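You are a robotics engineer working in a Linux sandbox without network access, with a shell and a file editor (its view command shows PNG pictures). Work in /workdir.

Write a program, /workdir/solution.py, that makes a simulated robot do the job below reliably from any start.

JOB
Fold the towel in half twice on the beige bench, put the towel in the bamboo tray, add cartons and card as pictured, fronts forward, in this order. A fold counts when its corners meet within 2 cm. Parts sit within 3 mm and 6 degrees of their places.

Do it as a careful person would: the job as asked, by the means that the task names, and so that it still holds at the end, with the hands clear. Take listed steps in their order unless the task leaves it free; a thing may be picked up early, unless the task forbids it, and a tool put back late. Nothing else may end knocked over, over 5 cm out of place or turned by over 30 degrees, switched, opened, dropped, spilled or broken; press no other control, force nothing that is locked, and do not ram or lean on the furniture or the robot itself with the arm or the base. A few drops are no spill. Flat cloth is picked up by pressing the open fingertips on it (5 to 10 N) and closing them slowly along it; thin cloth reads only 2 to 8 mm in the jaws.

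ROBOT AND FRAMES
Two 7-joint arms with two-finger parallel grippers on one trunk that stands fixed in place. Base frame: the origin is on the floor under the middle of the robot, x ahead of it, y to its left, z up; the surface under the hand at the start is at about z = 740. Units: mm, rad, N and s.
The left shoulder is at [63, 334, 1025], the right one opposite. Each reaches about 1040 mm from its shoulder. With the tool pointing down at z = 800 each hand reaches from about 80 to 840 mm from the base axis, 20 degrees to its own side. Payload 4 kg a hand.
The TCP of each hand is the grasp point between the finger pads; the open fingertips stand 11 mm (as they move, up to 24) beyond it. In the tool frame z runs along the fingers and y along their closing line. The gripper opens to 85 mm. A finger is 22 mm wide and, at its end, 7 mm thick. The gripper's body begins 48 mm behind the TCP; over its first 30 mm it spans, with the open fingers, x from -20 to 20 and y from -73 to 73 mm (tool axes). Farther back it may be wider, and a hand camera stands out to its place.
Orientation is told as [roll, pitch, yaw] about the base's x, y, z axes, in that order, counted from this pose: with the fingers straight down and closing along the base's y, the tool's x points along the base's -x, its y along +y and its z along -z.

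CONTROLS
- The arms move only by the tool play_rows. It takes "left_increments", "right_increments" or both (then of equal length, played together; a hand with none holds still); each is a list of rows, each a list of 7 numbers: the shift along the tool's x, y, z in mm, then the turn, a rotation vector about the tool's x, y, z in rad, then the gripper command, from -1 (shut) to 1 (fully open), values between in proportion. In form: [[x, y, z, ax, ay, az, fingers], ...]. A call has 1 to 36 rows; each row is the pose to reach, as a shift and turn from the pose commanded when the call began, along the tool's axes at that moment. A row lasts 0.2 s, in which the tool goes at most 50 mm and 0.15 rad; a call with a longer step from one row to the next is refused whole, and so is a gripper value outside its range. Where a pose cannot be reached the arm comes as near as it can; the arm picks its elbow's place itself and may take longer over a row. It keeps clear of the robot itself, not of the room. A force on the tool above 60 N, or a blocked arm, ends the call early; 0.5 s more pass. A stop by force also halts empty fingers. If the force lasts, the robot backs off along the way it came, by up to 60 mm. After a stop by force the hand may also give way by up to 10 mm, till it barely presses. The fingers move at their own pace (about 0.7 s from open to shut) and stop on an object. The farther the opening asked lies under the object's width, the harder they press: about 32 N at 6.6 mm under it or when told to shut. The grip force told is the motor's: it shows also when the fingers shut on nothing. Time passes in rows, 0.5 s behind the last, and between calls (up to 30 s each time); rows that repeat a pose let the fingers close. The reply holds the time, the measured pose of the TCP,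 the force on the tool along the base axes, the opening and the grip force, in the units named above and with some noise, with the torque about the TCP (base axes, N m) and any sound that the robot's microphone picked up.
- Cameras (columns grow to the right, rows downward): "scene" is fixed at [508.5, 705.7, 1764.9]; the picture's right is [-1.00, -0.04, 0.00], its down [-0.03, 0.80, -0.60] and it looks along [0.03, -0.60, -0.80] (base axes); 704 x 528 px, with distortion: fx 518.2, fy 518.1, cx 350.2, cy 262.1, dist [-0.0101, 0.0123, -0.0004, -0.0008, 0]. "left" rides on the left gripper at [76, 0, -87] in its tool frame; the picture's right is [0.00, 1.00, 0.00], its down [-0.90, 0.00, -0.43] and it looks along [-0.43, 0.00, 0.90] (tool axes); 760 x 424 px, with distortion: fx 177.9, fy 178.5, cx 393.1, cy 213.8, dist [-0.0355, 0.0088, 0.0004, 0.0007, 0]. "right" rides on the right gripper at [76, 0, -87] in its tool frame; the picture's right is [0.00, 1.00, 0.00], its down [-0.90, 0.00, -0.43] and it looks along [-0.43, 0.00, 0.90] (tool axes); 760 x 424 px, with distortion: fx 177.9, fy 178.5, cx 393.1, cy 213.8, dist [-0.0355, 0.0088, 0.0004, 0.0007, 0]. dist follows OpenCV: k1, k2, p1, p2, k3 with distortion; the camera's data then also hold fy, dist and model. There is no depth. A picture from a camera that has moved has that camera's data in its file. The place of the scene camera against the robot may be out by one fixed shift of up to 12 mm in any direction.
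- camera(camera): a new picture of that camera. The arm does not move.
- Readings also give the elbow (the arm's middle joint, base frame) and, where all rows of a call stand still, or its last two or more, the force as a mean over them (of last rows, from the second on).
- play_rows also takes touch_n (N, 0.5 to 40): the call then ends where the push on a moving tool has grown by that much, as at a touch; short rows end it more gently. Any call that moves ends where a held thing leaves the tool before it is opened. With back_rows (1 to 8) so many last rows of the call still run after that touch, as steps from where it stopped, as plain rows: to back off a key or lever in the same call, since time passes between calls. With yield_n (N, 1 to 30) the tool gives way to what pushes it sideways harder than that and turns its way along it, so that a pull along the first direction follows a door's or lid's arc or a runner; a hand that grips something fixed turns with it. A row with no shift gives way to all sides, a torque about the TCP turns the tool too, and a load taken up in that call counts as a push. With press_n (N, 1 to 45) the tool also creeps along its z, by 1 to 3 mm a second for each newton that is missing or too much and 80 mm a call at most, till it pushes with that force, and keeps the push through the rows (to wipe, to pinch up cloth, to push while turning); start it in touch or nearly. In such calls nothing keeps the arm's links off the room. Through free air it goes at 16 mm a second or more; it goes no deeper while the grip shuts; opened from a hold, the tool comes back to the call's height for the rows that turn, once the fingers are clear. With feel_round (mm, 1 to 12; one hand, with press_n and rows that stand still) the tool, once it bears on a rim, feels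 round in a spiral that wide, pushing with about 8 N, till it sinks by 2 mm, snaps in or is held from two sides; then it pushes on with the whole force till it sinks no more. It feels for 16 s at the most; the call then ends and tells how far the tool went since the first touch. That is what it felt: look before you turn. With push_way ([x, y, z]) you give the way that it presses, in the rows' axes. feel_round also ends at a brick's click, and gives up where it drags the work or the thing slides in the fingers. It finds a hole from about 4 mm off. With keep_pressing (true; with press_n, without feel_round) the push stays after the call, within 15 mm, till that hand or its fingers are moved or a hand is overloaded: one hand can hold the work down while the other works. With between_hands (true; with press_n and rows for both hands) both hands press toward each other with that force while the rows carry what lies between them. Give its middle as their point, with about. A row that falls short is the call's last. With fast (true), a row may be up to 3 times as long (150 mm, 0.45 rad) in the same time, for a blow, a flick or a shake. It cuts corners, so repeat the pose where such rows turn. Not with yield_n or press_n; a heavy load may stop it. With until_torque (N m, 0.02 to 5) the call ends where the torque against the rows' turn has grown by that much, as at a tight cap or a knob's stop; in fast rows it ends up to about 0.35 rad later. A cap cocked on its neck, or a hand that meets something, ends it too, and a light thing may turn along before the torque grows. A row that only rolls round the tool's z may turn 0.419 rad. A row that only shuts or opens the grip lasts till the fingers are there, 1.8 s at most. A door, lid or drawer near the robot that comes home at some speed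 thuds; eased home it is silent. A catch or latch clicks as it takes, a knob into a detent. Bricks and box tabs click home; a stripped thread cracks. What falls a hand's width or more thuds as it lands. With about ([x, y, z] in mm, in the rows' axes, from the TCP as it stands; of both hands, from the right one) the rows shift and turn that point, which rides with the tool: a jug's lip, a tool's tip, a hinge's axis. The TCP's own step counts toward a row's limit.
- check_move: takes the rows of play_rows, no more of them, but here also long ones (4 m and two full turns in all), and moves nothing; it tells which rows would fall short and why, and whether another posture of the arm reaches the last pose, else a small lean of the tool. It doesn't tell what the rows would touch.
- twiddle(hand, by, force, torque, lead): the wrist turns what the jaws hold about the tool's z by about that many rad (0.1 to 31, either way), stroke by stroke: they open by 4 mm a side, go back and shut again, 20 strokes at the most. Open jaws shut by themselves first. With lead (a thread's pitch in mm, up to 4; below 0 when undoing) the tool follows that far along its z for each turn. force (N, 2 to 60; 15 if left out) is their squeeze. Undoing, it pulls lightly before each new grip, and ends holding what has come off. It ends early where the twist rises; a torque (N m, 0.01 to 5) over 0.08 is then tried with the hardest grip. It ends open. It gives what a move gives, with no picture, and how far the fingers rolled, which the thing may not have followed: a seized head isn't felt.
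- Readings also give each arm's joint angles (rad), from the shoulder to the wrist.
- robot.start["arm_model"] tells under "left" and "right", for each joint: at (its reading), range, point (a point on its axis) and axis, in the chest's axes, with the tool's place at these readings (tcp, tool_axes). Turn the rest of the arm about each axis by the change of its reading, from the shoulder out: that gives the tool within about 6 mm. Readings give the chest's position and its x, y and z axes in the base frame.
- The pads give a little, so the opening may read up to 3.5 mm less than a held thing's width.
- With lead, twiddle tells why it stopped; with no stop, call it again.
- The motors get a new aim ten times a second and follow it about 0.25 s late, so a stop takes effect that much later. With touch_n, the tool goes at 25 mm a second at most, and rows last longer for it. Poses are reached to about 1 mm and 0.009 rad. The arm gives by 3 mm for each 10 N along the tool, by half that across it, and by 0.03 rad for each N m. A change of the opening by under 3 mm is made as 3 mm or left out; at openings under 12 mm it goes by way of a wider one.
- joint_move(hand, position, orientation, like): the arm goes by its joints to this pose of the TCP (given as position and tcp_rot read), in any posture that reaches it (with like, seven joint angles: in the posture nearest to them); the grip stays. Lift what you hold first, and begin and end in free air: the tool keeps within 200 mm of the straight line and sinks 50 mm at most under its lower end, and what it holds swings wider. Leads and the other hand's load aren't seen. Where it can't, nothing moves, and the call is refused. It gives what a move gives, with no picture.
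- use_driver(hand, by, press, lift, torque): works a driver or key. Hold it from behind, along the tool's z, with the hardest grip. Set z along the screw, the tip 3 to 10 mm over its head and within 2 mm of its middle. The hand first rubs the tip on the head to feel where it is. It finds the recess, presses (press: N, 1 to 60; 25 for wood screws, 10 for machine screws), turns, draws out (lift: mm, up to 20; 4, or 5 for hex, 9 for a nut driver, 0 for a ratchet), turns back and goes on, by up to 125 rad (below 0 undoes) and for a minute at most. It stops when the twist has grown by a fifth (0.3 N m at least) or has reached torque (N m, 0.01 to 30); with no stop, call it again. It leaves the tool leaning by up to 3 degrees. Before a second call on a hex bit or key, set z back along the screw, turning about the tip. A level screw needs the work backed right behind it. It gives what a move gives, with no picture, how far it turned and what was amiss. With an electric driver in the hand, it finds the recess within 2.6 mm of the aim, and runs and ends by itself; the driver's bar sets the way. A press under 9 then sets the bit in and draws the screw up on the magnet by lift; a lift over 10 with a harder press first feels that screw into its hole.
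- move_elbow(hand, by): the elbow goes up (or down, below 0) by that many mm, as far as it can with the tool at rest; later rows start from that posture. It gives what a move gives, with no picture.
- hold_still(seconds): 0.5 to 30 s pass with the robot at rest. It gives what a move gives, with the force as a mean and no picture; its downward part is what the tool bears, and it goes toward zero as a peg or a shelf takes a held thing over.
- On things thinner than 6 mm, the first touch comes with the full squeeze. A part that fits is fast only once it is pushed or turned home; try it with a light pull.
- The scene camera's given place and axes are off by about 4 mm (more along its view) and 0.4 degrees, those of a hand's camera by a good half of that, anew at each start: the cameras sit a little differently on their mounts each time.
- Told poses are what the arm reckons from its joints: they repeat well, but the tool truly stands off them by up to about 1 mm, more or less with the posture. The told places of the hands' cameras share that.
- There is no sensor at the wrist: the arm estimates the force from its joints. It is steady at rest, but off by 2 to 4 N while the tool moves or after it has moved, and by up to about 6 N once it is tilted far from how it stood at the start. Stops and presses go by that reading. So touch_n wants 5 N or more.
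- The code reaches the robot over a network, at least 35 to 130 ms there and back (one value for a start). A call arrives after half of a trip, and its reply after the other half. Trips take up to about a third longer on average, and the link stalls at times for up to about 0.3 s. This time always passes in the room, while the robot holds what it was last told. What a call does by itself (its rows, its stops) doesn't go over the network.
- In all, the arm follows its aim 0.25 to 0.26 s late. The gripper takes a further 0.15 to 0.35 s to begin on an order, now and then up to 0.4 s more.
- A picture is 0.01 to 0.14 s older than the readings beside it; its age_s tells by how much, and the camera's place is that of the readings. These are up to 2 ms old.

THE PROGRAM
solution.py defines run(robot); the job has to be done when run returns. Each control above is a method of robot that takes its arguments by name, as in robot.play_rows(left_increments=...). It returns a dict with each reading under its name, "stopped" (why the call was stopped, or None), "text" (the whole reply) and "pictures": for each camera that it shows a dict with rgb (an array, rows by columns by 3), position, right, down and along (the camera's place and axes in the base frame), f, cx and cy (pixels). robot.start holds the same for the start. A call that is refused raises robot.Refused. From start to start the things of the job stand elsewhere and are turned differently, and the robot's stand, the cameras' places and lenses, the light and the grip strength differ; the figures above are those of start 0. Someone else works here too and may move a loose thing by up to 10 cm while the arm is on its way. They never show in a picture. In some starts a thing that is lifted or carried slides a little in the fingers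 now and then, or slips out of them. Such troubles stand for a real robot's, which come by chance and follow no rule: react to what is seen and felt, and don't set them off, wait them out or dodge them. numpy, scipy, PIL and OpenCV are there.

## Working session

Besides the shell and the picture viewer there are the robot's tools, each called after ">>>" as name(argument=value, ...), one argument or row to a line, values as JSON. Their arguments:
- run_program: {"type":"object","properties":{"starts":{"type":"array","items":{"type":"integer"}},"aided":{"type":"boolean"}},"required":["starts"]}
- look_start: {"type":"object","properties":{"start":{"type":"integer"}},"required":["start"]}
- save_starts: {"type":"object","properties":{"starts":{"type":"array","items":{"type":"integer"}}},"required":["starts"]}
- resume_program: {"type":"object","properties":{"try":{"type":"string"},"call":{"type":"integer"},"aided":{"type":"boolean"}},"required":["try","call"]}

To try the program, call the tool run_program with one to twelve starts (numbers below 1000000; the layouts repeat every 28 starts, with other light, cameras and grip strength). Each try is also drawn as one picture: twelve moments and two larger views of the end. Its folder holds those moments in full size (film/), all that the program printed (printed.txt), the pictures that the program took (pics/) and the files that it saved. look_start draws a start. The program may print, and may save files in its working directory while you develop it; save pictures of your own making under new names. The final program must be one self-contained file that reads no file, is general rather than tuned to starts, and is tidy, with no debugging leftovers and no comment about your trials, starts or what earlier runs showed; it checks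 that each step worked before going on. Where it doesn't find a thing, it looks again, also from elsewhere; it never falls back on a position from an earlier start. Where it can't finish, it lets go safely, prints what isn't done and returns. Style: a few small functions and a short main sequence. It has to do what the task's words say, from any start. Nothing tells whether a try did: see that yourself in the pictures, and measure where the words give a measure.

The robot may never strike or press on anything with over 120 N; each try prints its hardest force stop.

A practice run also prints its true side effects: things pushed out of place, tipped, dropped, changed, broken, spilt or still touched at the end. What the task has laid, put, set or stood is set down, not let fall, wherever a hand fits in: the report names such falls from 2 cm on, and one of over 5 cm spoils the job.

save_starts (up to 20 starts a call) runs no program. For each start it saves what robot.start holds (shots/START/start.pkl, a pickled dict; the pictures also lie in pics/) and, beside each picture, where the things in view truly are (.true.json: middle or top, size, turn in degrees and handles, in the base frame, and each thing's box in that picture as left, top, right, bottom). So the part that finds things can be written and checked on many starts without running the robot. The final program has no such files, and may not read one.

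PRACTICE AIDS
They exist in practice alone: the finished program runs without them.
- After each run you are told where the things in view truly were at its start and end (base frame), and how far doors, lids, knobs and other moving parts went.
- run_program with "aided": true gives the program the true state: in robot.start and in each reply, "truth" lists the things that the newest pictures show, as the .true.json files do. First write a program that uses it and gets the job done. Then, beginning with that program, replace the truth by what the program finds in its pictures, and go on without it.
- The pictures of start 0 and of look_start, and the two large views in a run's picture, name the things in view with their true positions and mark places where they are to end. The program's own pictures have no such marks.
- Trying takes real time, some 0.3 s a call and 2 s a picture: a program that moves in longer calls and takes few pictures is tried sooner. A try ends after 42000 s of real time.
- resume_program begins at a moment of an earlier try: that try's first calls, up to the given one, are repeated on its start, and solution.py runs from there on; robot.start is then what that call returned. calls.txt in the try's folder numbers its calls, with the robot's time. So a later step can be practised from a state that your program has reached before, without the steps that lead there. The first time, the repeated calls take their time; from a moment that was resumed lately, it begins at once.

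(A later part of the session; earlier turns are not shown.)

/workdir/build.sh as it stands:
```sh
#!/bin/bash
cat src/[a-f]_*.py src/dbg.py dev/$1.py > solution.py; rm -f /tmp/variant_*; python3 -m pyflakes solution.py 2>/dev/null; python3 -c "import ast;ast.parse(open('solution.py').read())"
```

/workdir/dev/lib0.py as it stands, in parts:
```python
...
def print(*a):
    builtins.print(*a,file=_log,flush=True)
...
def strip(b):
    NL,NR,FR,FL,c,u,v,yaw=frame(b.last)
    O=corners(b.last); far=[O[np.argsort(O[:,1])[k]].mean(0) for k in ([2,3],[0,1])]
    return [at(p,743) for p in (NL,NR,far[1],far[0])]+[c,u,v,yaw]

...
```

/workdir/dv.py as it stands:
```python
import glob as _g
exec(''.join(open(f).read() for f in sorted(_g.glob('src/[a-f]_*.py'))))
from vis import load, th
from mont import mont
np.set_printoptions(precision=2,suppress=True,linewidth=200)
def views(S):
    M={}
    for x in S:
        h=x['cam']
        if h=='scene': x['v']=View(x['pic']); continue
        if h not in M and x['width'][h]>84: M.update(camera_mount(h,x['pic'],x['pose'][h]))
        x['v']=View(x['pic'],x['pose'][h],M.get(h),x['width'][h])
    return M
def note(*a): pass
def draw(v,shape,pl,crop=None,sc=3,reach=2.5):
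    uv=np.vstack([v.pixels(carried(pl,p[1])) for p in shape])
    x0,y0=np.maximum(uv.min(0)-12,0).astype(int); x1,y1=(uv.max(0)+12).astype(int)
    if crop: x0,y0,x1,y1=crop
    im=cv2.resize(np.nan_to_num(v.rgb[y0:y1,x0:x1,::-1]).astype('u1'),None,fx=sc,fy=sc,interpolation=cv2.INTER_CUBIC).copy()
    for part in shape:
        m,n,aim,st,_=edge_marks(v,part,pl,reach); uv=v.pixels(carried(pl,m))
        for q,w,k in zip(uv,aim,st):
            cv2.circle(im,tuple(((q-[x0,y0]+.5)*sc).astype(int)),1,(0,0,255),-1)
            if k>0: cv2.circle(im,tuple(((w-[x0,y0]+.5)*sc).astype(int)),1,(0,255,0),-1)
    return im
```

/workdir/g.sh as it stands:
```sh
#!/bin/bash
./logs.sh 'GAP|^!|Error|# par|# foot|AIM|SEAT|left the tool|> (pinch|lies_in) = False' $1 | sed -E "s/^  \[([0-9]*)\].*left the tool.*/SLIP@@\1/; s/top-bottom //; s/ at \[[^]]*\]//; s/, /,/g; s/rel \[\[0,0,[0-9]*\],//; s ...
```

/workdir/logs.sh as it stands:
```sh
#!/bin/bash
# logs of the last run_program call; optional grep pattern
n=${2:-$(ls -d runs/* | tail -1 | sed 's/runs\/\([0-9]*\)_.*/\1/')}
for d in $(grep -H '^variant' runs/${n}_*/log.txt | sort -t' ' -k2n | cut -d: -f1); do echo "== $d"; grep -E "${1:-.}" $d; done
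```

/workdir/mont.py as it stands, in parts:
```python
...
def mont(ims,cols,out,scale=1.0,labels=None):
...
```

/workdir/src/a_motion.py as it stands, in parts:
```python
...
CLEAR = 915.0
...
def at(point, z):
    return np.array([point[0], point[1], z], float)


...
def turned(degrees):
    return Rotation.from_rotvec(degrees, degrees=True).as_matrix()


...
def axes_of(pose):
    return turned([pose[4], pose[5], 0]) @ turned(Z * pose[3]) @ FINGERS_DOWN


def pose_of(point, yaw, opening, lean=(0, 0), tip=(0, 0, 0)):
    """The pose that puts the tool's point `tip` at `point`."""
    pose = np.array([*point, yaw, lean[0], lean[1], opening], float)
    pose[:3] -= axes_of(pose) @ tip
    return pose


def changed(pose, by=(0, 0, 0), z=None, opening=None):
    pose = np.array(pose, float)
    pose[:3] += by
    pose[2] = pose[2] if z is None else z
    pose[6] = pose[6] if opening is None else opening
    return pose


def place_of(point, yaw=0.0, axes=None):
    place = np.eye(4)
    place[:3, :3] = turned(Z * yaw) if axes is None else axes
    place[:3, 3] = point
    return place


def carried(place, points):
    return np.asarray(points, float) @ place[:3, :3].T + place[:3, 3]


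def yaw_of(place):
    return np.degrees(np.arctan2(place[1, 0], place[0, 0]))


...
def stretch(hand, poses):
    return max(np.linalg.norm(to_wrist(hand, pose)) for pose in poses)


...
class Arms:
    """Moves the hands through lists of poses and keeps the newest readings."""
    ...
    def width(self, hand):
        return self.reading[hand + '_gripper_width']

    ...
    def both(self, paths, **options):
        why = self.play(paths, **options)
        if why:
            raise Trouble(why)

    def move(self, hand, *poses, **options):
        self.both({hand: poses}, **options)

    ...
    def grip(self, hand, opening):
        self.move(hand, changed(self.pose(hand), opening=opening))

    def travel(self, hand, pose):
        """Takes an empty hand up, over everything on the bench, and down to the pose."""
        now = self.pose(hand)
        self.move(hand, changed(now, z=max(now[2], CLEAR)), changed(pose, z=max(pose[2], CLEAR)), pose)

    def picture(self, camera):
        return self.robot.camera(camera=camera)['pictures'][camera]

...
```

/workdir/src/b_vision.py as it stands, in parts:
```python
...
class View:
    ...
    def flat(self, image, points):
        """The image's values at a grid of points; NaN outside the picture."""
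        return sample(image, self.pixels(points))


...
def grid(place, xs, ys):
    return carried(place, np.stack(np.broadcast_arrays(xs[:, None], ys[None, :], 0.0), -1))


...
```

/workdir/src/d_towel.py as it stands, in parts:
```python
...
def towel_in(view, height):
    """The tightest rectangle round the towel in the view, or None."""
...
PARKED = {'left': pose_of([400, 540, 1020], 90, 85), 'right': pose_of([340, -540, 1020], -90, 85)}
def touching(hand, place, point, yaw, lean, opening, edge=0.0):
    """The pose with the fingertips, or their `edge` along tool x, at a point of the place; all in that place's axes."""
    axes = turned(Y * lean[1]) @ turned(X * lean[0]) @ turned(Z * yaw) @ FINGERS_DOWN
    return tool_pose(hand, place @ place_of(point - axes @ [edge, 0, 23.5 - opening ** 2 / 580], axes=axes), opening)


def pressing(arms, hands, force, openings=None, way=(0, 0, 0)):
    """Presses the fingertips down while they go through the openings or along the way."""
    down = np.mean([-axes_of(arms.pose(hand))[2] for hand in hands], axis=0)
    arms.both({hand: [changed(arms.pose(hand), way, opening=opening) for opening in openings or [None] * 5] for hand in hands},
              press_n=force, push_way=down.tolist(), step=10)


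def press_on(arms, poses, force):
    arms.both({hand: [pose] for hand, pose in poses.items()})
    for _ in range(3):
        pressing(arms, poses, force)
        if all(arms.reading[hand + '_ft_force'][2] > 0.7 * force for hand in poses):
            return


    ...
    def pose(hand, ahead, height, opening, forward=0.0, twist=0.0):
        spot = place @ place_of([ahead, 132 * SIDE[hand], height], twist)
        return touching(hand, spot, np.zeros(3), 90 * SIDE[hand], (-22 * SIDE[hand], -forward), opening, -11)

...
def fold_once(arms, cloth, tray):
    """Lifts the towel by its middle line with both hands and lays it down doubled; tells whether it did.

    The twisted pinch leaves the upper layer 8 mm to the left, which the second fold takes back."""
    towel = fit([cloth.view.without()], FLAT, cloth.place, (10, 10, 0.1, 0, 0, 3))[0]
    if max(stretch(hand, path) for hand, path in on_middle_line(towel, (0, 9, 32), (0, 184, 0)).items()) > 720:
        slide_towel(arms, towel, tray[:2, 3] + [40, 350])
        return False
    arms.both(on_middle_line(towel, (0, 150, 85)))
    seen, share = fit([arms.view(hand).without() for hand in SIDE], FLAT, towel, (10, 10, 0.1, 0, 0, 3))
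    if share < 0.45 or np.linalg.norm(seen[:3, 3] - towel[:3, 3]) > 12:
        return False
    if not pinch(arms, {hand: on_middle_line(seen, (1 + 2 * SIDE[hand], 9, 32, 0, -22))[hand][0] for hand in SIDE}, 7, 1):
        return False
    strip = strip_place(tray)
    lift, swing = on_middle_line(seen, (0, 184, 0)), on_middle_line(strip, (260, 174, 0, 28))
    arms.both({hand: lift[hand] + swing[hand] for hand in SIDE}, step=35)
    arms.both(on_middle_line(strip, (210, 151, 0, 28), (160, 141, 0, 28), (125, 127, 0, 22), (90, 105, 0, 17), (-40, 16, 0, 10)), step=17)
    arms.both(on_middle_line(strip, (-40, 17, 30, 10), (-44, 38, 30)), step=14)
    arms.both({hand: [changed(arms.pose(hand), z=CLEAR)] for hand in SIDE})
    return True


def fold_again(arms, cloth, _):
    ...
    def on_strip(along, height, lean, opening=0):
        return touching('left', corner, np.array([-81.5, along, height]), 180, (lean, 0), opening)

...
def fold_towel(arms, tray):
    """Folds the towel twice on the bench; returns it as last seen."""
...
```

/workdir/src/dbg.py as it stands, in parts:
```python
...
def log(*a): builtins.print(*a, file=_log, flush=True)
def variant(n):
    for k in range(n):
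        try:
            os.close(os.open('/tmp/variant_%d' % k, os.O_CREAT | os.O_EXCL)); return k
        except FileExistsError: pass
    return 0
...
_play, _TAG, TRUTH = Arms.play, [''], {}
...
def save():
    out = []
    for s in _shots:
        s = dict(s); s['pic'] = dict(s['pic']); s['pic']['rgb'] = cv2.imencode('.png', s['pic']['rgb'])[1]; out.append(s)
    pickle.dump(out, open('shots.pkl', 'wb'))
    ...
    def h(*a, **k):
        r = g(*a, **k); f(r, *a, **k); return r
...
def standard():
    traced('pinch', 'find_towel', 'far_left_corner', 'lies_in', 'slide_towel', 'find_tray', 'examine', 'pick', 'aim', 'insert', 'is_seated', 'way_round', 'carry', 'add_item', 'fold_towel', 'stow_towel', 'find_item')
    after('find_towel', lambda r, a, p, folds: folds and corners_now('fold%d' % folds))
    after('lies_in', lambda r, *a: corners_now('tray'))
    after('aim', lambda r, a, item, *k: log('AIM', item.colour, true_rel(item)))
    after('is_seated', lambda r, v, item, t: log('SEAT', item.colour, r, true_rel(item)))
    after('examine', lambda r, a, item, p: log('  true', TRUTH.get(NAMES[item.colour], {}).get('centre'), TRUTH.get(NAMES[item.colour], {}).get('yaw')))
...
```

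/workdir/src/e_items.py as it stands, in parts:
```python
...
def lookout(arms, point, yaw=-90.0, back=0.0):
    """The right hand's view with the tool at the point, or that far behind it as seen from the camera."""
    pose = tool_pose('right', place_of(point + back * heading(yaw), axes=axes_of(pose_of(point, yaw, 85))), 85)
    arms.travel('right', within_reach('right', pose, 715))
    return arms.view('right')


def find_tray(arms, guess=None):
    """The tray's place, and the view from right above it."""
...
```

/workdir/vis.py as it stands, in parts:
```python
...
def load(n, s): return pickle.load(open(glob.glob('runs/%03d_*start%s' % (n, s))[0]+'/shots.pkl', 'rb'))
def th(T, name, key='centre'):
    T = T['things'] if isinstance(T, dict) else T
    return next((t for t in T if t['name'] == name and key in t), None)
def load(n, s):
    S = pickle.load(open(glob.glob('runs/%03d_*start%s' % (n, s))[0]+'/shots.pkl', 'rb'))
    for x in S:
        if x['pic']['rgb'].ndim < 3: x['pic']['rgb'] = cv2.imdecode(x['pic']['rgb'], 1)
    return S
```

View /workdir/start0/pics/000_scene.png

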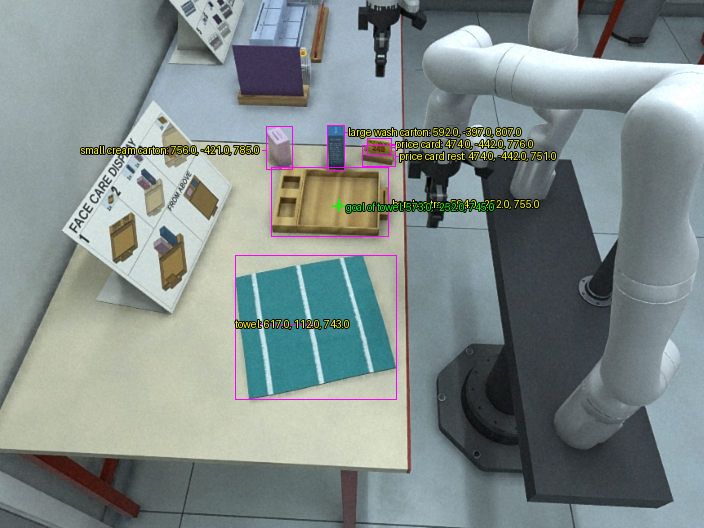

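```bash
cd /workdir && for r in 024 025 026; do echo RUN $r; ./g.sh $r; done; sed -n '/def lay_in_tray/,$p' dev/d_towel_v4.py
```

```text
RUN 024

11 # par 29 40 18 41 230 0 38 50 20 1 [6,0,7] [6,-1,5] [-3,-75,225],[2,-74,236],[6,0,8] arc3 16 [-8,-4,28],[-4,11,35],[6,0,8] fold2 21 [-2,-3,21],[-1,18,14],[6,0,8] tray 38 [-4,-38,27],[5,-20,18],[6,-34,13] 
13 # par 33 44 20 45 230 0 38 44 20 1 [4,1,7] [6,0,5] [-14,-103,220],[-14,-102,229],[6,0,8] arc3 21 [-11,-13,43],[-2,0,46],[6,0,8] fold2 19 [0,-2,21],[4,17,13],[6,0,8] tray 37 [5,-37,26],[7,-17,19],[6,-8,49] 
24 # par 30 36 18 42 230 0 38 50 20 1 [4,1,6] [6,1,5] [-2,-97,217],[1,-95,224],[7,0,8] arc3 19 [-1,-18,32],[-2,0,30],[6,0,8] fold2 19 [3,-15,22],[2,4,14],[7,0,8] tray 22 [5,-19,27],[5,3,19],[8,0,13] 
12 # par 29 40 18 41 255 0 38 44 20 1 [3,1,6] [4,0,5] [-5,-74,256],[-2,-70,259],[3,0,8] arc3 19 [-11,-9,32],[-10,10,28],[4,0,9] fold2 19 [-3,-6,21],[-5,13,13],[4,0,9] tray 36 [-4,-36,26],[-3,-14,23],[4,-9,49] 
17 # par 33 44 20 45 255 0 38 50 20 1 [5,1,6] [6,-1,5] [-26,-97,240],[9,-63,260],[6,1,8] arc3 68 [-11,-55,46],[-1,12,37],[6,0,8] fold2 20 [10,4,24],[3,20,13],[5,0,8] tray 21 [18,-1,28],[7,17,18],[6,0,13] 
25 # par 30 36 18 42 255 0 38 44 20 1 [4,1,7] [6,1,5] [-27,-98,240],[-5,-83,259],[6,1,8] arc3 56 [-13,-44,61],[2,10,38],[6,0,8] fold2 21 [17,0,21],[7,18,13],[6,0,8] tray 31 [29,-12,23],[12,8,17],[10,-9,12] 
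20 # par 29 40 18 41 280 0 38 50 20 1 [7,1,7] [6,0,5] [-6,-51,275],[-3,-49,281],[6,0,8] arc3 31 [-12,-26,46],[-3,-5,39],[6,-1,8] fold2 21 [-1,-14,22],[1,7,15],[5,-1,8] tray 22 [-2,-20,27],[4,1,19],[5,-2,13] 
23 # par 33 44 20 45 280 0 38 44 20 1 [4,0,6] [6,-1,5] [-16,-68,276],[-15,-66,285],[7,-1,8] arc3 16 [-3,-15,35],[-1,-2,46],[6,-2,8] fold2 23 [7,-11,21],[7,12,13],[6,-2,8] tray 38 [22,-31,26],[18,-6,20],[10,-13,15] 
16 # par 30 36 18 42 280 0 38 50 20 1 [4,0,6] [3,1,6] [-5,-42,278],[0,-39,284],[3,0,8] arc3 19 [-8,-16,29],[-5,0,37],[3,-1,9] fold2 21 [1,-15,21],[1,6,14],[3,-1,9] tray 27 [17,-21,26],[10,4,18],[6,-1,13] 
21 # par 29 40 18 41 0 3 38 44 20 1 [3,-1,6] [7,-1,5] 1 [3,-1,6] [7,-1,5] arc1 286 [-11,-286,79],[-10,-282,92],[7,-1,8] arc3 15 [-6,-9,46],[1,0,48],[7,-1,8] fold2 20 [5,0,21],[5,19,12],[7,-1,8] tray 25 [-5,-2,27],[0,18,17],[7,-6,12] 
19 # par 33 44 20 45 0 3 38 50 20 1 [3,0,6] [5,0,5] 1 [3,0,6] [4,0,5] arc1 299 [-18,-298,68],[-8,-298,73],[4,0,8] arc3 31 [-21,-20,57],[-3,3,46],[4,-1,9] fold2 25 [-7,9,22],[-1,23,12],[4,-1,9] tray 25 [1,12,27],[5,25,13],[7,0,13] 
18 # par 30 36 18 42 0 3 38 44 20 1 [6,0,7] [7,-1,5] 1 [6,1,6] [7,-1,5] arc1 305 [-23,-304,41],[-6,-303,69],[7,0,8] arc3 52 [-9,-39,58],[4,11,37],[7,-1,8] fold2 20 [15,1,22],[8,18,13],[7,-1,8] tray 20 [19,-2,26],[12,16,17],[8,0,13] 
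RUN 025

10 # par -12 40 -25 1 [6,1,7] [8,1,5] arc1 302 [-28,-298,60],[-11,-286,87],[8,2,8] arc3 54 [-9,-35,44],[2,18,43],[8,1,8] fold2 31 [2,17,23],[4,31,8],[8,1,8] tray 29 [8,14,28],[8,28,11],[10,1,12] 
6 # par -12 40 -25 1 [5,2,7] [6,2,5] arc1 304 [-39,-299,53],[-20,-293,75],[6,2,8] arc3 58 [-12,-35,42],[0,22,40],[6,1,8] fold2 32 [0,21,21],[3,32,9],[6,1,8] tray 42 [5,-25,27],[9,-15,13],[7,-41,13] 
3 # par -24 40 -25 1 [4,10,7] [4,7,5] arc1 307 [-36,-296,61],[-14,-281,81],[4,8,8] arc3 47 [-6,-17,39],[-5,30,31],[4,8,8] fold2 35 [-5,31,16],[-5,35,4],[4,8,7] tray 38 [-2,32,20],[1,38,8],[1,12,10] 
7 # par -24 40 -25 1 [5,8,7] [5,10,5] arc1 307 [-32,-296,62],[-6,-278,85],[6,9,8] arc3 53 [-12,-27,45],[-1,25,37],[5,9,8] fold2 34 [0,31,19],[1,34,8],[6,9,6] tray 42 [-5,39,18],[1,42,8],[4,14,9] 
4 # par -35 40 -25 ! NOT DONE the towel was not pinched up 
8 # par -35 40 -25 1 [7,8,7] [8,8,4] arc1 299 [-21,-289,81],[-4,-275,88],[8,9,7] arc3 40 [-22,-17,59],[-2,9,44],[8,9,7] fold2 27 [-4,20,21],[2,27,13],[8,9,7] tray 20 [3,9,27],[10,17,17],[10,2,12] 
5 # par 0 40 15 1 [3,0,6] [8,-1,5] [7,-13,25],[23,-23,43],[2,17,28] held 48 [-2,-5,3],[27,-40,3],[2,1,14] fold2 48 [-2,-5,3],[27,-40,3],[2,1,14] tray 34 [0,-3,8],[22,-23,8],[-1,2,22] 
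12 # par 0 50 15 1 [5,0,6] [6,-1,5] [1,-6,38],[18,-20,49],[8,13,43] held 47 [2,-7,3],[19,-43,3],[8,-2,12] fold2 47 [2,-6,3],[19,-43,3],[8,-2,12] tray 35 [-3,-1,8],[15,-31,8],[6,-1,18] 
1 # par 0 60 15 1 [2,0,6] [8,-1,5] [2,-12,41],[13,-27,49],[-6,19,45] held 33 [0,-16,5],[16,-29,3],[3,1,11] fold2 34 [1,-16,5],[17,-29,3],[4,0,12] tray 35 [1,-13,9],[19,-29,8],[4,-2,17] 
9 # par 0 40 35 1 [4,1,7] [5,0,5] [5,-14,29],[22,-29,48],[-2,11,31] held 47 [-1,-5,3],[26,-39,3],[1,-1,14] fold2 47 [-2,-4,3],[26,-39,3],[1,-1,14] tray 41 [-2,-2,8],[27,-31,8],[-1,-1,19] 
11 # par 0 50 35 1 [8,2,7] [6,0,5] [1,-26,42],[14,-45,54],[0,13,44] held 39 [-3,-8,3],[8,-36,3],[0,2,12] fold2 39 [-3,-8,3],[8,-36,3],[0,2,12] tray 29 [-2,-3,9],[11,-27,8],[0,0,21] 
0 # par 0 60 35 1 [4,0,6] [6,-1,5] [-2,-38,44],[6,-45,51],[-3,12,54] held 24 [-23,-8,6],[-10,-19,3],[-1,-3,11] fold2 24 [-23,-8,6],[-10,-19,3],[-1,-3,11] tray 25 [-24,-8,10],[-10,-22,8],[-5,-8,18] 
RUN 026

15 # par -20 42 60 1 [5,7,7] [3,6,5] arc1 218 [-37,-209,128],[-16,-113,124],[3,5,8] arc3 42 [-16,-33,56],[0,-4,38],[3,5,8] fold2 14 [5,-9,21],[5,4,14],[3,5,8] tray 17 [9,-14,26],[8,0,19],[4,2,13] 
20 # par -24 42 60 1 [8,10,7] [4,9,5] arc1 221 [-34,-208,127],[10,-147,135],[4,10,8] arc3 38 [-11,-26,52],[3,-1,32],[4,9,8] fold2 15 [6,-5,21],[6,4,14],[4,10,8] tray 15 [7,-9,27],[8,2,19],[2,5,13] 
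2 # par -28 42 60 1 [6,12,7] [5,11,4] arc1 211 [-28,-196,129],[-1,-160,141],[6,12,7] arc3 75 [-20,-60,49],[-4,-5,42],[5,11,7] fold2 12 [-2,6,26],[0,8,15],[5,11,7] tray 16 [-3,14,30],[1,14,19],[5,15,12] 
16 # par -20 42 60 1 [6,6,7] [6,7,5] arc1 206 [-27,-196,117],[-1,-148,149],[6,7,8] arc3 72 [-14,-62,47],[-4,-9,50],[6,7,8] fold2 12 [5,-2,26],[3,10,14],[6,7,8] tray 14 [8,-10,29],[7,4,19],[8,2,13] 
18 # par -24 45 66 1 [5,8,7] [7,8,4] arc1 220 [-32,-208,125],[8,-159,138],[6,9,7] arc3 33 [-4,-22,47],[6,-1,33],[6,9,7] fold2 16 [11,-7,21],[9,4,14],[7,9,7] tray 12 [7,-7,27],[7,5,19],[5,5,13] 
19 # par -28 45 66 1 [6,12,7] [4,11,4] arc1 216 [-35,-201,124],[1,-137,138],[4,11,7] arc3 82 [-21,-67,53],[3,0,33],[5,11,7] fold2 15 [13,-2,22],[6,4,14],[4,10,8] tray 22 [15,12,27],[7,16,18],[-2,22,10] 
13 # par -20 45 66 1 [7,7,7] [5,7,5] arc1 209 [-29,-199,121],[1,-147,145],[5,7,8] arc3 71 [-11,-62,46],[2,-5,48],[5,7,8] fold2 14 [13,1,23],[9,11,14],[5,7,8] tray 17 [17,2,27],[12,11,17],[5,9,12] 
21 # par -24 45 66 1 [4,9,7] [4,7,5] arc1 213 [-31,-203,124],[0,-159,145],[4,7,8] arc3 74 [-8,-66,45],[2,-9,49],[4,7,8] fold2 14 [14,2,22],[6,11,14],[4,7,8] tray 15 [13,3,28],[6,14,18],[1,9,13] 
1 # par -28 15 60 1 [7,13,7] [3,12,4] arc1 212 [-29,-197,120],[2,-138,138],[2,13,7] arc3 69 [-13,-55,52],[0,0,36],[2,12,7] fold2 14 [9,1,25],[5,6,14],[2,13,7] tray 16 [10,9,30],[9,11,19],[2,16,12] 
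3 # par -20 15 60 1 [3,8,7] [3,7,5] arc1 206 [-29,-198,121],[-2,-157,149],[3,6,8] arc3 69 [-12,-60,46],[-4,-10,53],[4,7,8] fold2 14 [6,7,24],[1,14,14],[3,6,8] tray 18 [3,8,28],[3,18,18],[3,10,13] 
17 # par -24 15 60 1 [6,10,7] [4,9,5] arc1 219 [-33,-207,130],[-2,-118,128],[3,9,8] arc3 39 [-11,-26,62],[0,3,31],[3,10,8] fold2 14 [7,-3,22],[2,7,14],[3,10,8] tray 17 [3,-10,27],[1,3,19],[1,7,13] 
4 # par -28 15 60 1 [7,13,7] [3,12,4] arc1 217 [-37,-202,125],[-10,-112,126],[3,11,7] arc3 72 [-13,-59,46],[1,0,31],[3,11,7] fold2 12 [7,-1,26],[5,4,14],[4,11,7] tray 14 [6,-13,29],[8,-9,19],[3,0,13] 
def lay_in_tray(arms, cloth, tray):
    """With the right hand, takes the folded towel near its last crease and trails it into the tray."""
    def at_point(place, along, height, opening=0, tilt=0):
        return touching('right', place, np.array([0, along - cloth.size[1] / 2 + 4, height]), -180, (tilt, -lean), opening)

    q, W, al, stack = P['q'], P['W'], P['al3'], cloth.place
    for lean in range(0, 30, 3):
        if stretch('right', [at_point(stack, q, z) for z in (20, 100)]) < 722:
            break
    note('lean', lean)
    arms.travel('right', at_point(stack, q, 100, W, al))
    if pinch(arms, {'right': at_point(stack, q, 28, W, al)}, P['F']) < 2:
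        raise Trouble('not all layers of the towel were pinched up')
    low = arms.pose('right')[2] - BENCH - 23.5
    q = max(q + P['dq'], 12); h = P['h3']
    arms.move('right', changed(arms.pose('right'), z=805), at_point(tray, 250, h), at_point(tray, q + 40, h), step=15)
    arms.picture('left', 'pinch3'); note('w', arms.width('right'))
    arms.move('right', at_point(tray, q, low + 10), step=15)
    if al:
        arms.move('right', at_point(tray, q + 3, low + 14, 34), at_point(tray, q + 3, low + 14, 34))
    else:
        pressing(arms, {'right': [arms.pose('right')] * 4}, P['F4'])
        pressing(arms, {'right': [changed(arms.pose('right'), opening=opening) for opening in (30, 45, W + 8)]}, P['F4'])
    arms.move('right', changed(arms.pose('right'), z=CLEAR), step=30)
```

```bash
cd /workdir && for f in e5 e6 e7 e8 e9 e10 g1 g2 g3 g4 g5 g6; do echo "== $f"; grep -E "P\[|P\.update|^def " dev/$f.py | cut -c1-220; done; cat vis.py mont.py | head -60
```

```text
== e5
def run(robot):
        b.play({h:b.line(h,at(P[h],900),R[h],W) for h in H})
        b.play({h:via(b,h,[(at(P[h],930),R[h]),(at(P[h]+u*s0,918),turn(v,-max(T,12),R[h]))],30) for h in H}); b.show('lift')
        b.play({h:via(b,h,[(at(P[h]+u*(s0-s),z),turn(v,-t,R[h])) for s,z,t in [(70,896,T),(110,875,T),(225,776,T)]],15) for h in H}); b.show('lay'); rep(b,'lay')
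            b.play({h:b.line(h,at(P[h]+u*5,805),R[h],step=30) for h in H}); rep(b,'open')
            b.play({h:via(b,h,[(at(P[h]+u*25,800),R[h]),(at(P[h]+u*25,776),R[h]),(at(P[h]-u*5,772),R[h]),(at(P[h]-u*25,770),R[h])],10) for h in H}); b.show('brush'); rep(b,'brush')
        b.play({h:b.line(h,at(P[h],900),R[h],W) for h in H}); b.show('above')
        P={h:P[h]+sh[h]*(W-4)/2 for h in H}
        def arc(h,t): return at(P[h]+u*L/2*(1-np.cos(t)),775+ (L/2-15)*np.sin(t))
== e6
def run(robot):
== e7
def run(robot):
== e8
def run(robot):
    b.play({h:P[:n*2//3]}); b.pic('scene','mid')
    b.play({h:P[n*2//3:]}); b.show('in',[h]); gap(b,'in')
== e9
def run(robot):
    b.play({h:P[:n*2//3]}); b.pic('scene','mid')
    b.play({h:P[n*2//3:]}); b.show('in',[h]); gap(b,'in')
== e10
def run(robot):
== g1
def show(c): log('cloth', c.place[:2,3], '%.1f'%yaw_of(c.place), c.size, '%.2f'%c.fill, c.whole); return c
def run(robot):
        for P['lean'] in (0,5,10,15,20,25):
            l=P['lean']*heading(45)
        log('lean',P['lean'])
== g2
def show(c): log('cloth', c.place[:2,3], '%.1f'%yaw_of(c.place), c.size, '%.2f'%c.fill, c.whole); return c
def over(p,z=250): return touching('left',place_of(at(p,740)),np.array([0,100.,z]),90,(-22,0),85)
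def run(robot):
    V=variant(12); log('variant', V); a = Arms(robot); P['dg']=9
    P['q'],P['W'],P['F']=[(55,70,10),(55,85,10),(40,85,10),(55,70,18),(28,85,8),(70,85,15),(55,70,10),(55,85,18),(40,70,10),(45,60,15),(28,85,8),(70,85,10)][V]
        for P['lean'] in (0,5,10,15,20,25):
            if stretch('right',[touching('right',c.place,np.array([-39,-39,z]),-135,P['lean']*heading(-45),0) for z in (28,100)])<722: break
        log('lean',P['lean'])
== g3
def show(c): log('cloth', c.place[:2,3], '%.1f'%yaw_of(c.place), c.size, '%.2f'%c.fill, c.whole); return c
def run(robot):
    P['m']=3; P['sk']=12; P['off']=[0,15,25,35][V%4]
    P['mode'],P['q'],P['W'],P['F']=[(2,50,70,10),(2,40,55,10),(2,60,85,10),(1,40,85,10),(1,55,70,10),(2,50,70,15)][V//2]
== g4
def show(c): log('cloth', c.place[:2,3], '%.1f'%yaw_of(c.place), c.size, '%.2f'%c.fill, c.whole); return c
def first_fold(a):
def scoop_trial(a,strip,length,par,k):
def run(robot):
    P['m']=3; P['sk']=12
== g5
def show(c): log('cloth', c.place[:2,3], '%.1f'%yaw_of(c.place), c.size, '%.2f'%c.fill, c.whole); return c
def first_fold(a):
def run(robot):
    P.update(off=0,dx=3,h=28,left=3,right=-1,dq=0,h3=72,F4=4,al=8,be=-25,al3=0)
    P['a'],P['W2'],P['F2']=[(29,40,18),(33,44,20),(30,36,18)][V%3]
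    P['back']=P['a']+12
    P['H'],P['drag']=[(230,0),(255,0),(280,0),(0,3)][V//3]
    P['q'],P['W'],P['F']=[(38,50,20),(38,44,20)][V%2]
    P['stroke']=[]
        if P['drag']:
== g6
def show(c): log('cloth', c.place[:2,3], '%.1f'%yaw_of(c.place), c.size, '%.2f'%c.fill, c.whole); return c
def first_fold(a):
def run(robot):
    P.update(off=0,dx=3,h=28,left=3,right=-1,dq=0,h3=72,F4=4,al=8,be=-25,al3=0)
    P['phi']=[-12,-12,-24,-24,-35,-35][V] if V<6 else 0
    if V<6: P['W2'],P['F2']=40,18
    else: P['W2'],P['F2']=[40,50,60][V%3],18; P['be'],P['h']=(15,20) if V<9 else (35,28)
    P.update(a=29,back=41,H=0,drag=0,mid=4,q=38,W=54,F=20)
    log('# par',P['phi'],P['W2'],P['be'])
    P['stroke']=[]
        if P['drag']:
import numpy as np, cv2, pickle, glob
def project(P, pic):
    P = np.asarray(P, float); d = P - np.array(pic['position'])
    z = d @ np.array(pic['along']); x = d @ np.array(pic['right']) / z; y = d @ np.array(pic['down']) / z
    k1,k2,p1,p2,k3 = pic['dist']; r2 = x*x+y*y; k = 1+r2*(k1+r2*(k2+r2*k3))
    return np.stack([pic['f']*(x*k+2*p1*x*y+p2*(r2+2*x*x))+pic['cx'], pic['fy']*(y*k+p1*(r2+2*y*y)+2*p2*x*y)+pic['cy']], -1), z
def ortho(pic, c, z, hw, hh, res=1.0, yaw=0):
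    # picture up = +x, left = +y
    a = np.arange(hh, -hh, -res); b = np.arange(hw, -hw, -res); A, B = np.meshgrid(a, b, indexing='ij')
    cs, sn = np.cos(np.radians(yaw)), np.sin(np.radians(yaw))
    P = np.stack([c[0]+A*cs-B*sn, c[1]+A*sn+B*cs, np.full_like(A, z)], -1)
    uv, zz = project(P, pic); uv[zz < 1] = -10
    return cv2.remap(pic['rgb'], uv[..., 0].astype('f4'), uv[..., 1].astype('f4'), cv2.INTER_CUBIC)
def load(n, s): return pickle.load(open(glob.glob('runs/%03d_*start%s' % (n, s))[0]+'/shots.pkl', 'rb'))
def th(T, name, key='centre'):
    T = T['things'] if isinstance(T, dict) else T
    return next((t for t in T if t['name'] == name and key in t), None)
def load(n, s):
    S = pickle.load(open(glob.glob('runs/%03d_*start%s' % (n, s))[0]+'/shots.pkl', 'rb'))
    for x in S:
        if x['pic']['rgb'].ndim < 3: x['pic']['rgb'] = cv2.imdecode(x['pic']['rgb'], 1)
    return S
import sys,cv2,numpy as np
def mont(ims,cols,out,scale=1.0,labels=None):
    ims=[cv2.resize(i,None,fx=scale,fy=scale,interpolation=cv2.INTER_AREA if scale<1 else cv2.INTER_CUBIC) for i in ims]
    h=max(i.shape[0] for i in ims);w=max(i.shape[1] for i in ims)
    rows=(len(ims)+cols-1)//cols
    M=np.zeros((rows*h,cols*w,3),np.uint8)
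    for k,i in enumerate(ims):
        if i.ndim==2: i=cv2.cvtColor(i,cv2.COLOR_GRAY2BGR)
        i=i.copy()
        if labels: cv2.putText(i,str(labels[k]),(5,20),0,0.6,(0,0,255),2)
        M[k//cols*h:k//cols*h+i.shape[0],k%cols*w:k%cols*w+i.shape[1]]=i
    cv2.imwrite(out,M)
```

```bash
cd /workdir && cat > /tmp/a.py <<'E'
exec(open('dv.py').read())
ims=[];lab=[]
for s in (28,55,37,54,49,42):
    S=load(27,s); views(S)
    k=[i for i,x in enumerate(S) if x['tag']=='view:find_towel'][-1]
    x=S[k]; T=th(x['truth'],'towel'); O=np.array(T['own_corners'])
    for x in (S[k],[y for y in S[k:] if y['tag']=='view:lookout'][0]):
        T=th(x['truth'],'towel'); O=np.array(T['own_corners'])
        v=x['v']; c=O[0]+[-80,-75,0]
        pts=grid(place_of(at(c,760)),np.arange(115,-115,-0.7),np.arange(115,-115,-0.7))
        im=np.nan_to_num(v.flat(v.rgb,pts))[...,::-1]
        im=np.clip(im*1.6,0,255).astype('u1')
        ims.append(im);lab.append('%d'%s)
mont(ims,4,'v/a.png',1.0,lab)
E
python3 /tmp/a.py
```

```text
(no output)
```

View /workdir/v/a.png

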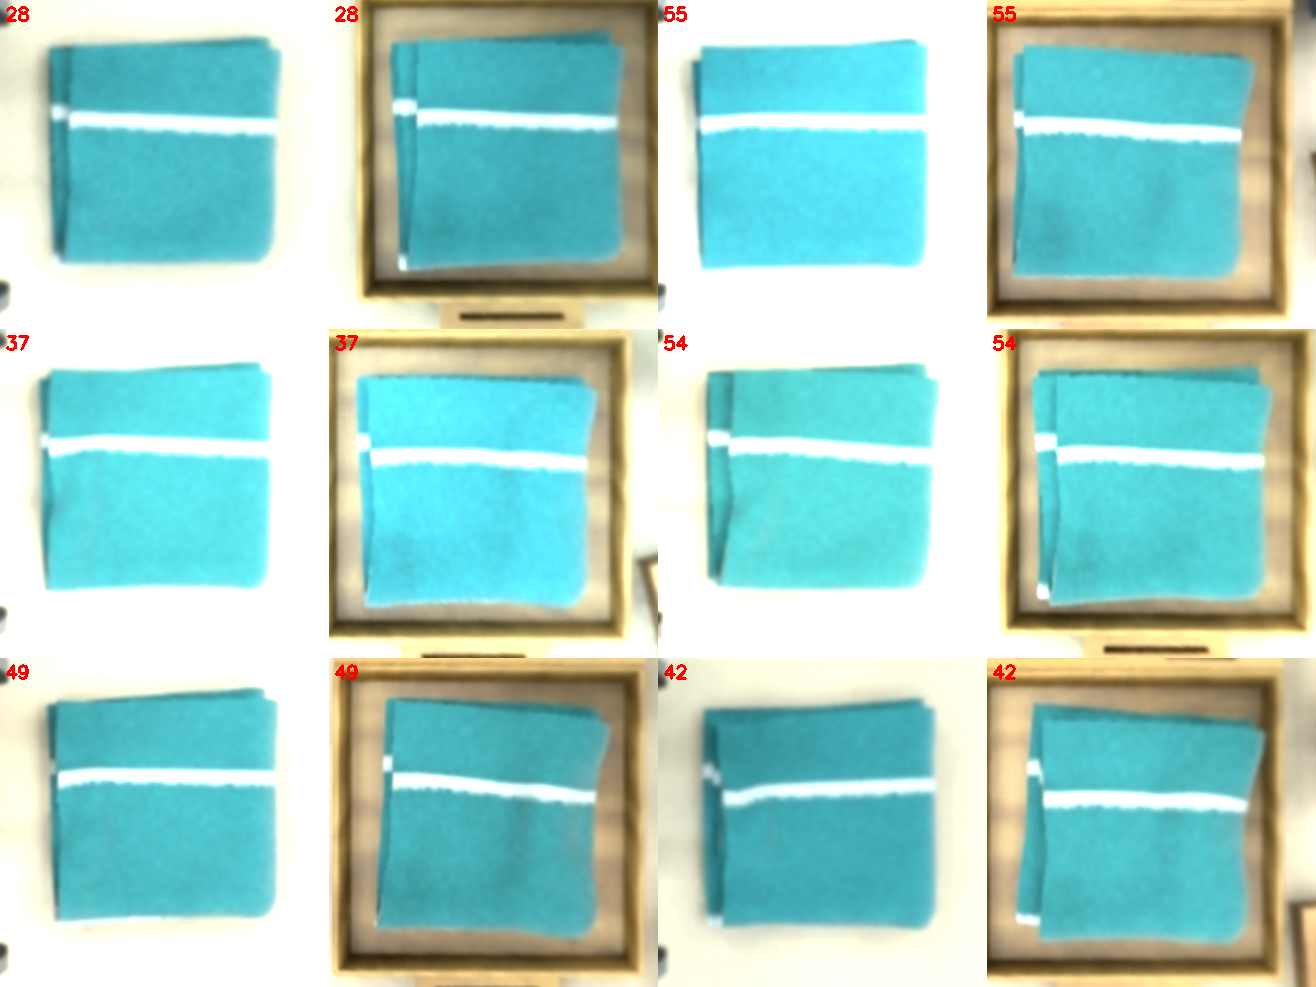

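```bash
cd /workdir && cat > dev/xfer.py <<'E'
def rel_now(a, yaw, pic=True):
    if pic: a.picture('left', 'probe')
    O = np.array(TRUTH['towel']['own_corners'], float)
    return (O[1:] - O[0]) @ turned(Z * yaw), O[0]
def fmt_rel(R): return ' '.join('%d,%d' % (round(r[0]), round(r[1])) for r in R)
def shifted_press(a, force, openings, shifts, way):
    now = a.pose('right')
    a.both({'right': [changed(now, way * s, opening=o) for o, s in zip(openings, shifts)]}, press_n=force, push_way=(-axes_of(now)[2]).tolist(), step=10)
def transfer(a, cloth, dst, out, p):
    """out: from the tray to the bench"""
    q, W, F = p.get('q', 47), p.get('W', 62), p.get('F', 18)
    yaw = p.get('yaw', -180); tilt = p.get('tilt', 0)
    def near(place, along, height, opening=0, tilt=tilt):
        return touching('right', place, np.array([0, along + q - cloth.size[1] / 2, height]), yaw, (tilt, -lean), opening)
    for lean in range(0, 30, 3):
        if stretch('right', [near(pl, al, h) for h in (20, 100) for pl, al in ((cloth.place, 0), (dst, 0))]) < 722: break
    src = cloth.place; ys = src[:3, 1]; yd = dst[:3, 1]; f0, f1 = (5, 0) if out else (0, 5)
    R0, _ = rel_now(a, yaw_of(src), False)
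    a.travel('right', near(src, 0, 100, W))
    press_on(a, {'right': near(src, 0, 28 + f0, W)}, F)
    k = p.get('asym', 0)
    if k:
        ops = np.linspace(W, 16, int((W - 16) / 4.5) + 1)[1:]; sh = k * (W - ops) / 2
        shifted_press(a, F, [*ops, 0, 0], [0, *sh, sh[-1]], ys)
    else: pressing(a, ['right'], F, [*np.linspace(W, 14, int(np.ceil((W - 14) / 9)) + 1)[1:], 0, 0])
    for _ in range(3):
        if a.width('right') > 26: pressing(a, ['right'], F / 2)
    R1, _ = rel_now(a, yaw_of(src)); off = k * (W - 16) / 2
    a.move('right', changed(a.pose('right'), by=Z * 22), step=11); w = a.width('right')
    kr = p.get('rasym', 0); W2 = p.get('W2', 70); off2 = kr * (W2 - 16) / 2
    if out:
        a.move('right', near(src, off, 100), near(src, off + 60, 185), near(dst, 150, 185), near(dst, 110, 110), near(dst, 40 + off2, 72), near(dst, off2, 16), step=18)
    else:
        a.move('right', near(src, off, 45), near(dst, 205, 72), near(dst, 40 + off2, 72), near(dst, off2, p.get('low', 16) + f1), step=15)
    R2, _ = rel_now(a, yaw_of(dst)); F4 = p.get('F4', 4)
    if F4: pressing(a, ['right'], F4)
    if kr:
        ops = np.linspace(22, W2, int((W2 - 22) / 4.5) + 1); sh = -kr * (ops - 16) / 2
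        shifted_press(a, F4, [*ops, W2], [0, *sh], yd)
    elif F4: pressing(a, ['right'], F4, [30, (30 + W2) / 2, W2])
    else: a.grip('right', W2)
    a.move('right', changed(a.pose('right'), z=CLEAR), step=30)
    v = lookout(a, carried(dst, [0, -60, 200])); R3, _ = rel_now(a, yaw_of(dst), False)
    c = towel_in(v, 15 + f1)
    log('XF', p['n'], 'out' if out else 'in ', 'w%.0f' % w, '|', fmt_rel(R0), '|', fmt_rel(R1 - R0), '|', fmt_rel(R2 - R0), '|', fmt_rel(R3 - R0), '|', np.round(c.size).astype(int).tolist())
    return c
def xrun(robot, variants, n=5):
    V = variant(12); log('variant', V); a = Arms(robot)
    try:
        a.move('left', PARKED['left'])
        tray = find_tray(a)[0]
        cloth = fold_towel(a, tray); home = place_of(cloth.place[:3, 3])
        a.move('left', pose_of([cloth.place[0, 3] - 35, max(cloth.place[1, 3] + 300, 420), 960], 90, 85, (-40, 0)))
        for k in range(n):
            i = (V + k) % len(variants)
            cloth = transfer(a, cloth, home if k % 2 else tray, k % 2, dict(variants[i], n=i))
            if cloth is None or np.abs(cloth.size - 166).max() > 22: break
    except Trouble as t: print('NOT DONE', t); log('! NOT DONE', t)
    except Exception: log('! CRASH', traceback.format_exc())
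    finally: save()
standard()
E
cat dev/xfer.py > dev/h1.py; cat >> dev/h1.py <<'E'
def run(robot): xrun(robot, [dict(), dict(asym=1, rasym=1), dict(rasym=1), dict(yaw=-90, q=35)])
E
sed -i 's/(1 + 2 \* SIDE\[hand\], 9, 32, 0, -22)/(2 * SIDE[hand] - 0.5, 9, 32, 0, -23)/; s/np.array(\[-81.5, along, height\])/np.array([-79, along, height])/' src/d_towel.py; ./build.sh h1
cat > xf.py <<'E'
import sys,glob,re,numpy as np
rows={}
for n in sys.argv[1:]:
  for f in sorted(glob.glob('runs/%s_*/log.txt'%n)):
    for l in open(f):
        if l.startswith('XF'):
            p=l.split('|'); h=p[0].split()
            rows.setdefault((n,h[1]),[]).append((h[2],h[3],[np.array([[int(v) for v in c.split(',')] for c in s.split()]) for s in p[1:5]],p[5].strip()))
for k in sorted(rows):
    print('variant',k)
    for d,w,R,sz in sorted(rows[k],key=lambda r:r[0]):
        print('  %-3s %s y0 %-12s pinch %-12s laid %-12s end y %-12s x %s'%(d,w,*[','.join(map(str,r[:,1])) for r in R],','.join(map(str,R[3][:,0]))))
    E=np.array([r[2][3] for r in rows[k]]); print('  mean y',E[:,:,1].mean(0).round(1),'sd',E[:,:,1].std(0).round(1),'mean x',E[:,:,0].mean(0).round(1),'sd',E[:,:,0].std(0).round(1))
E
```

```text
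(no output)
```

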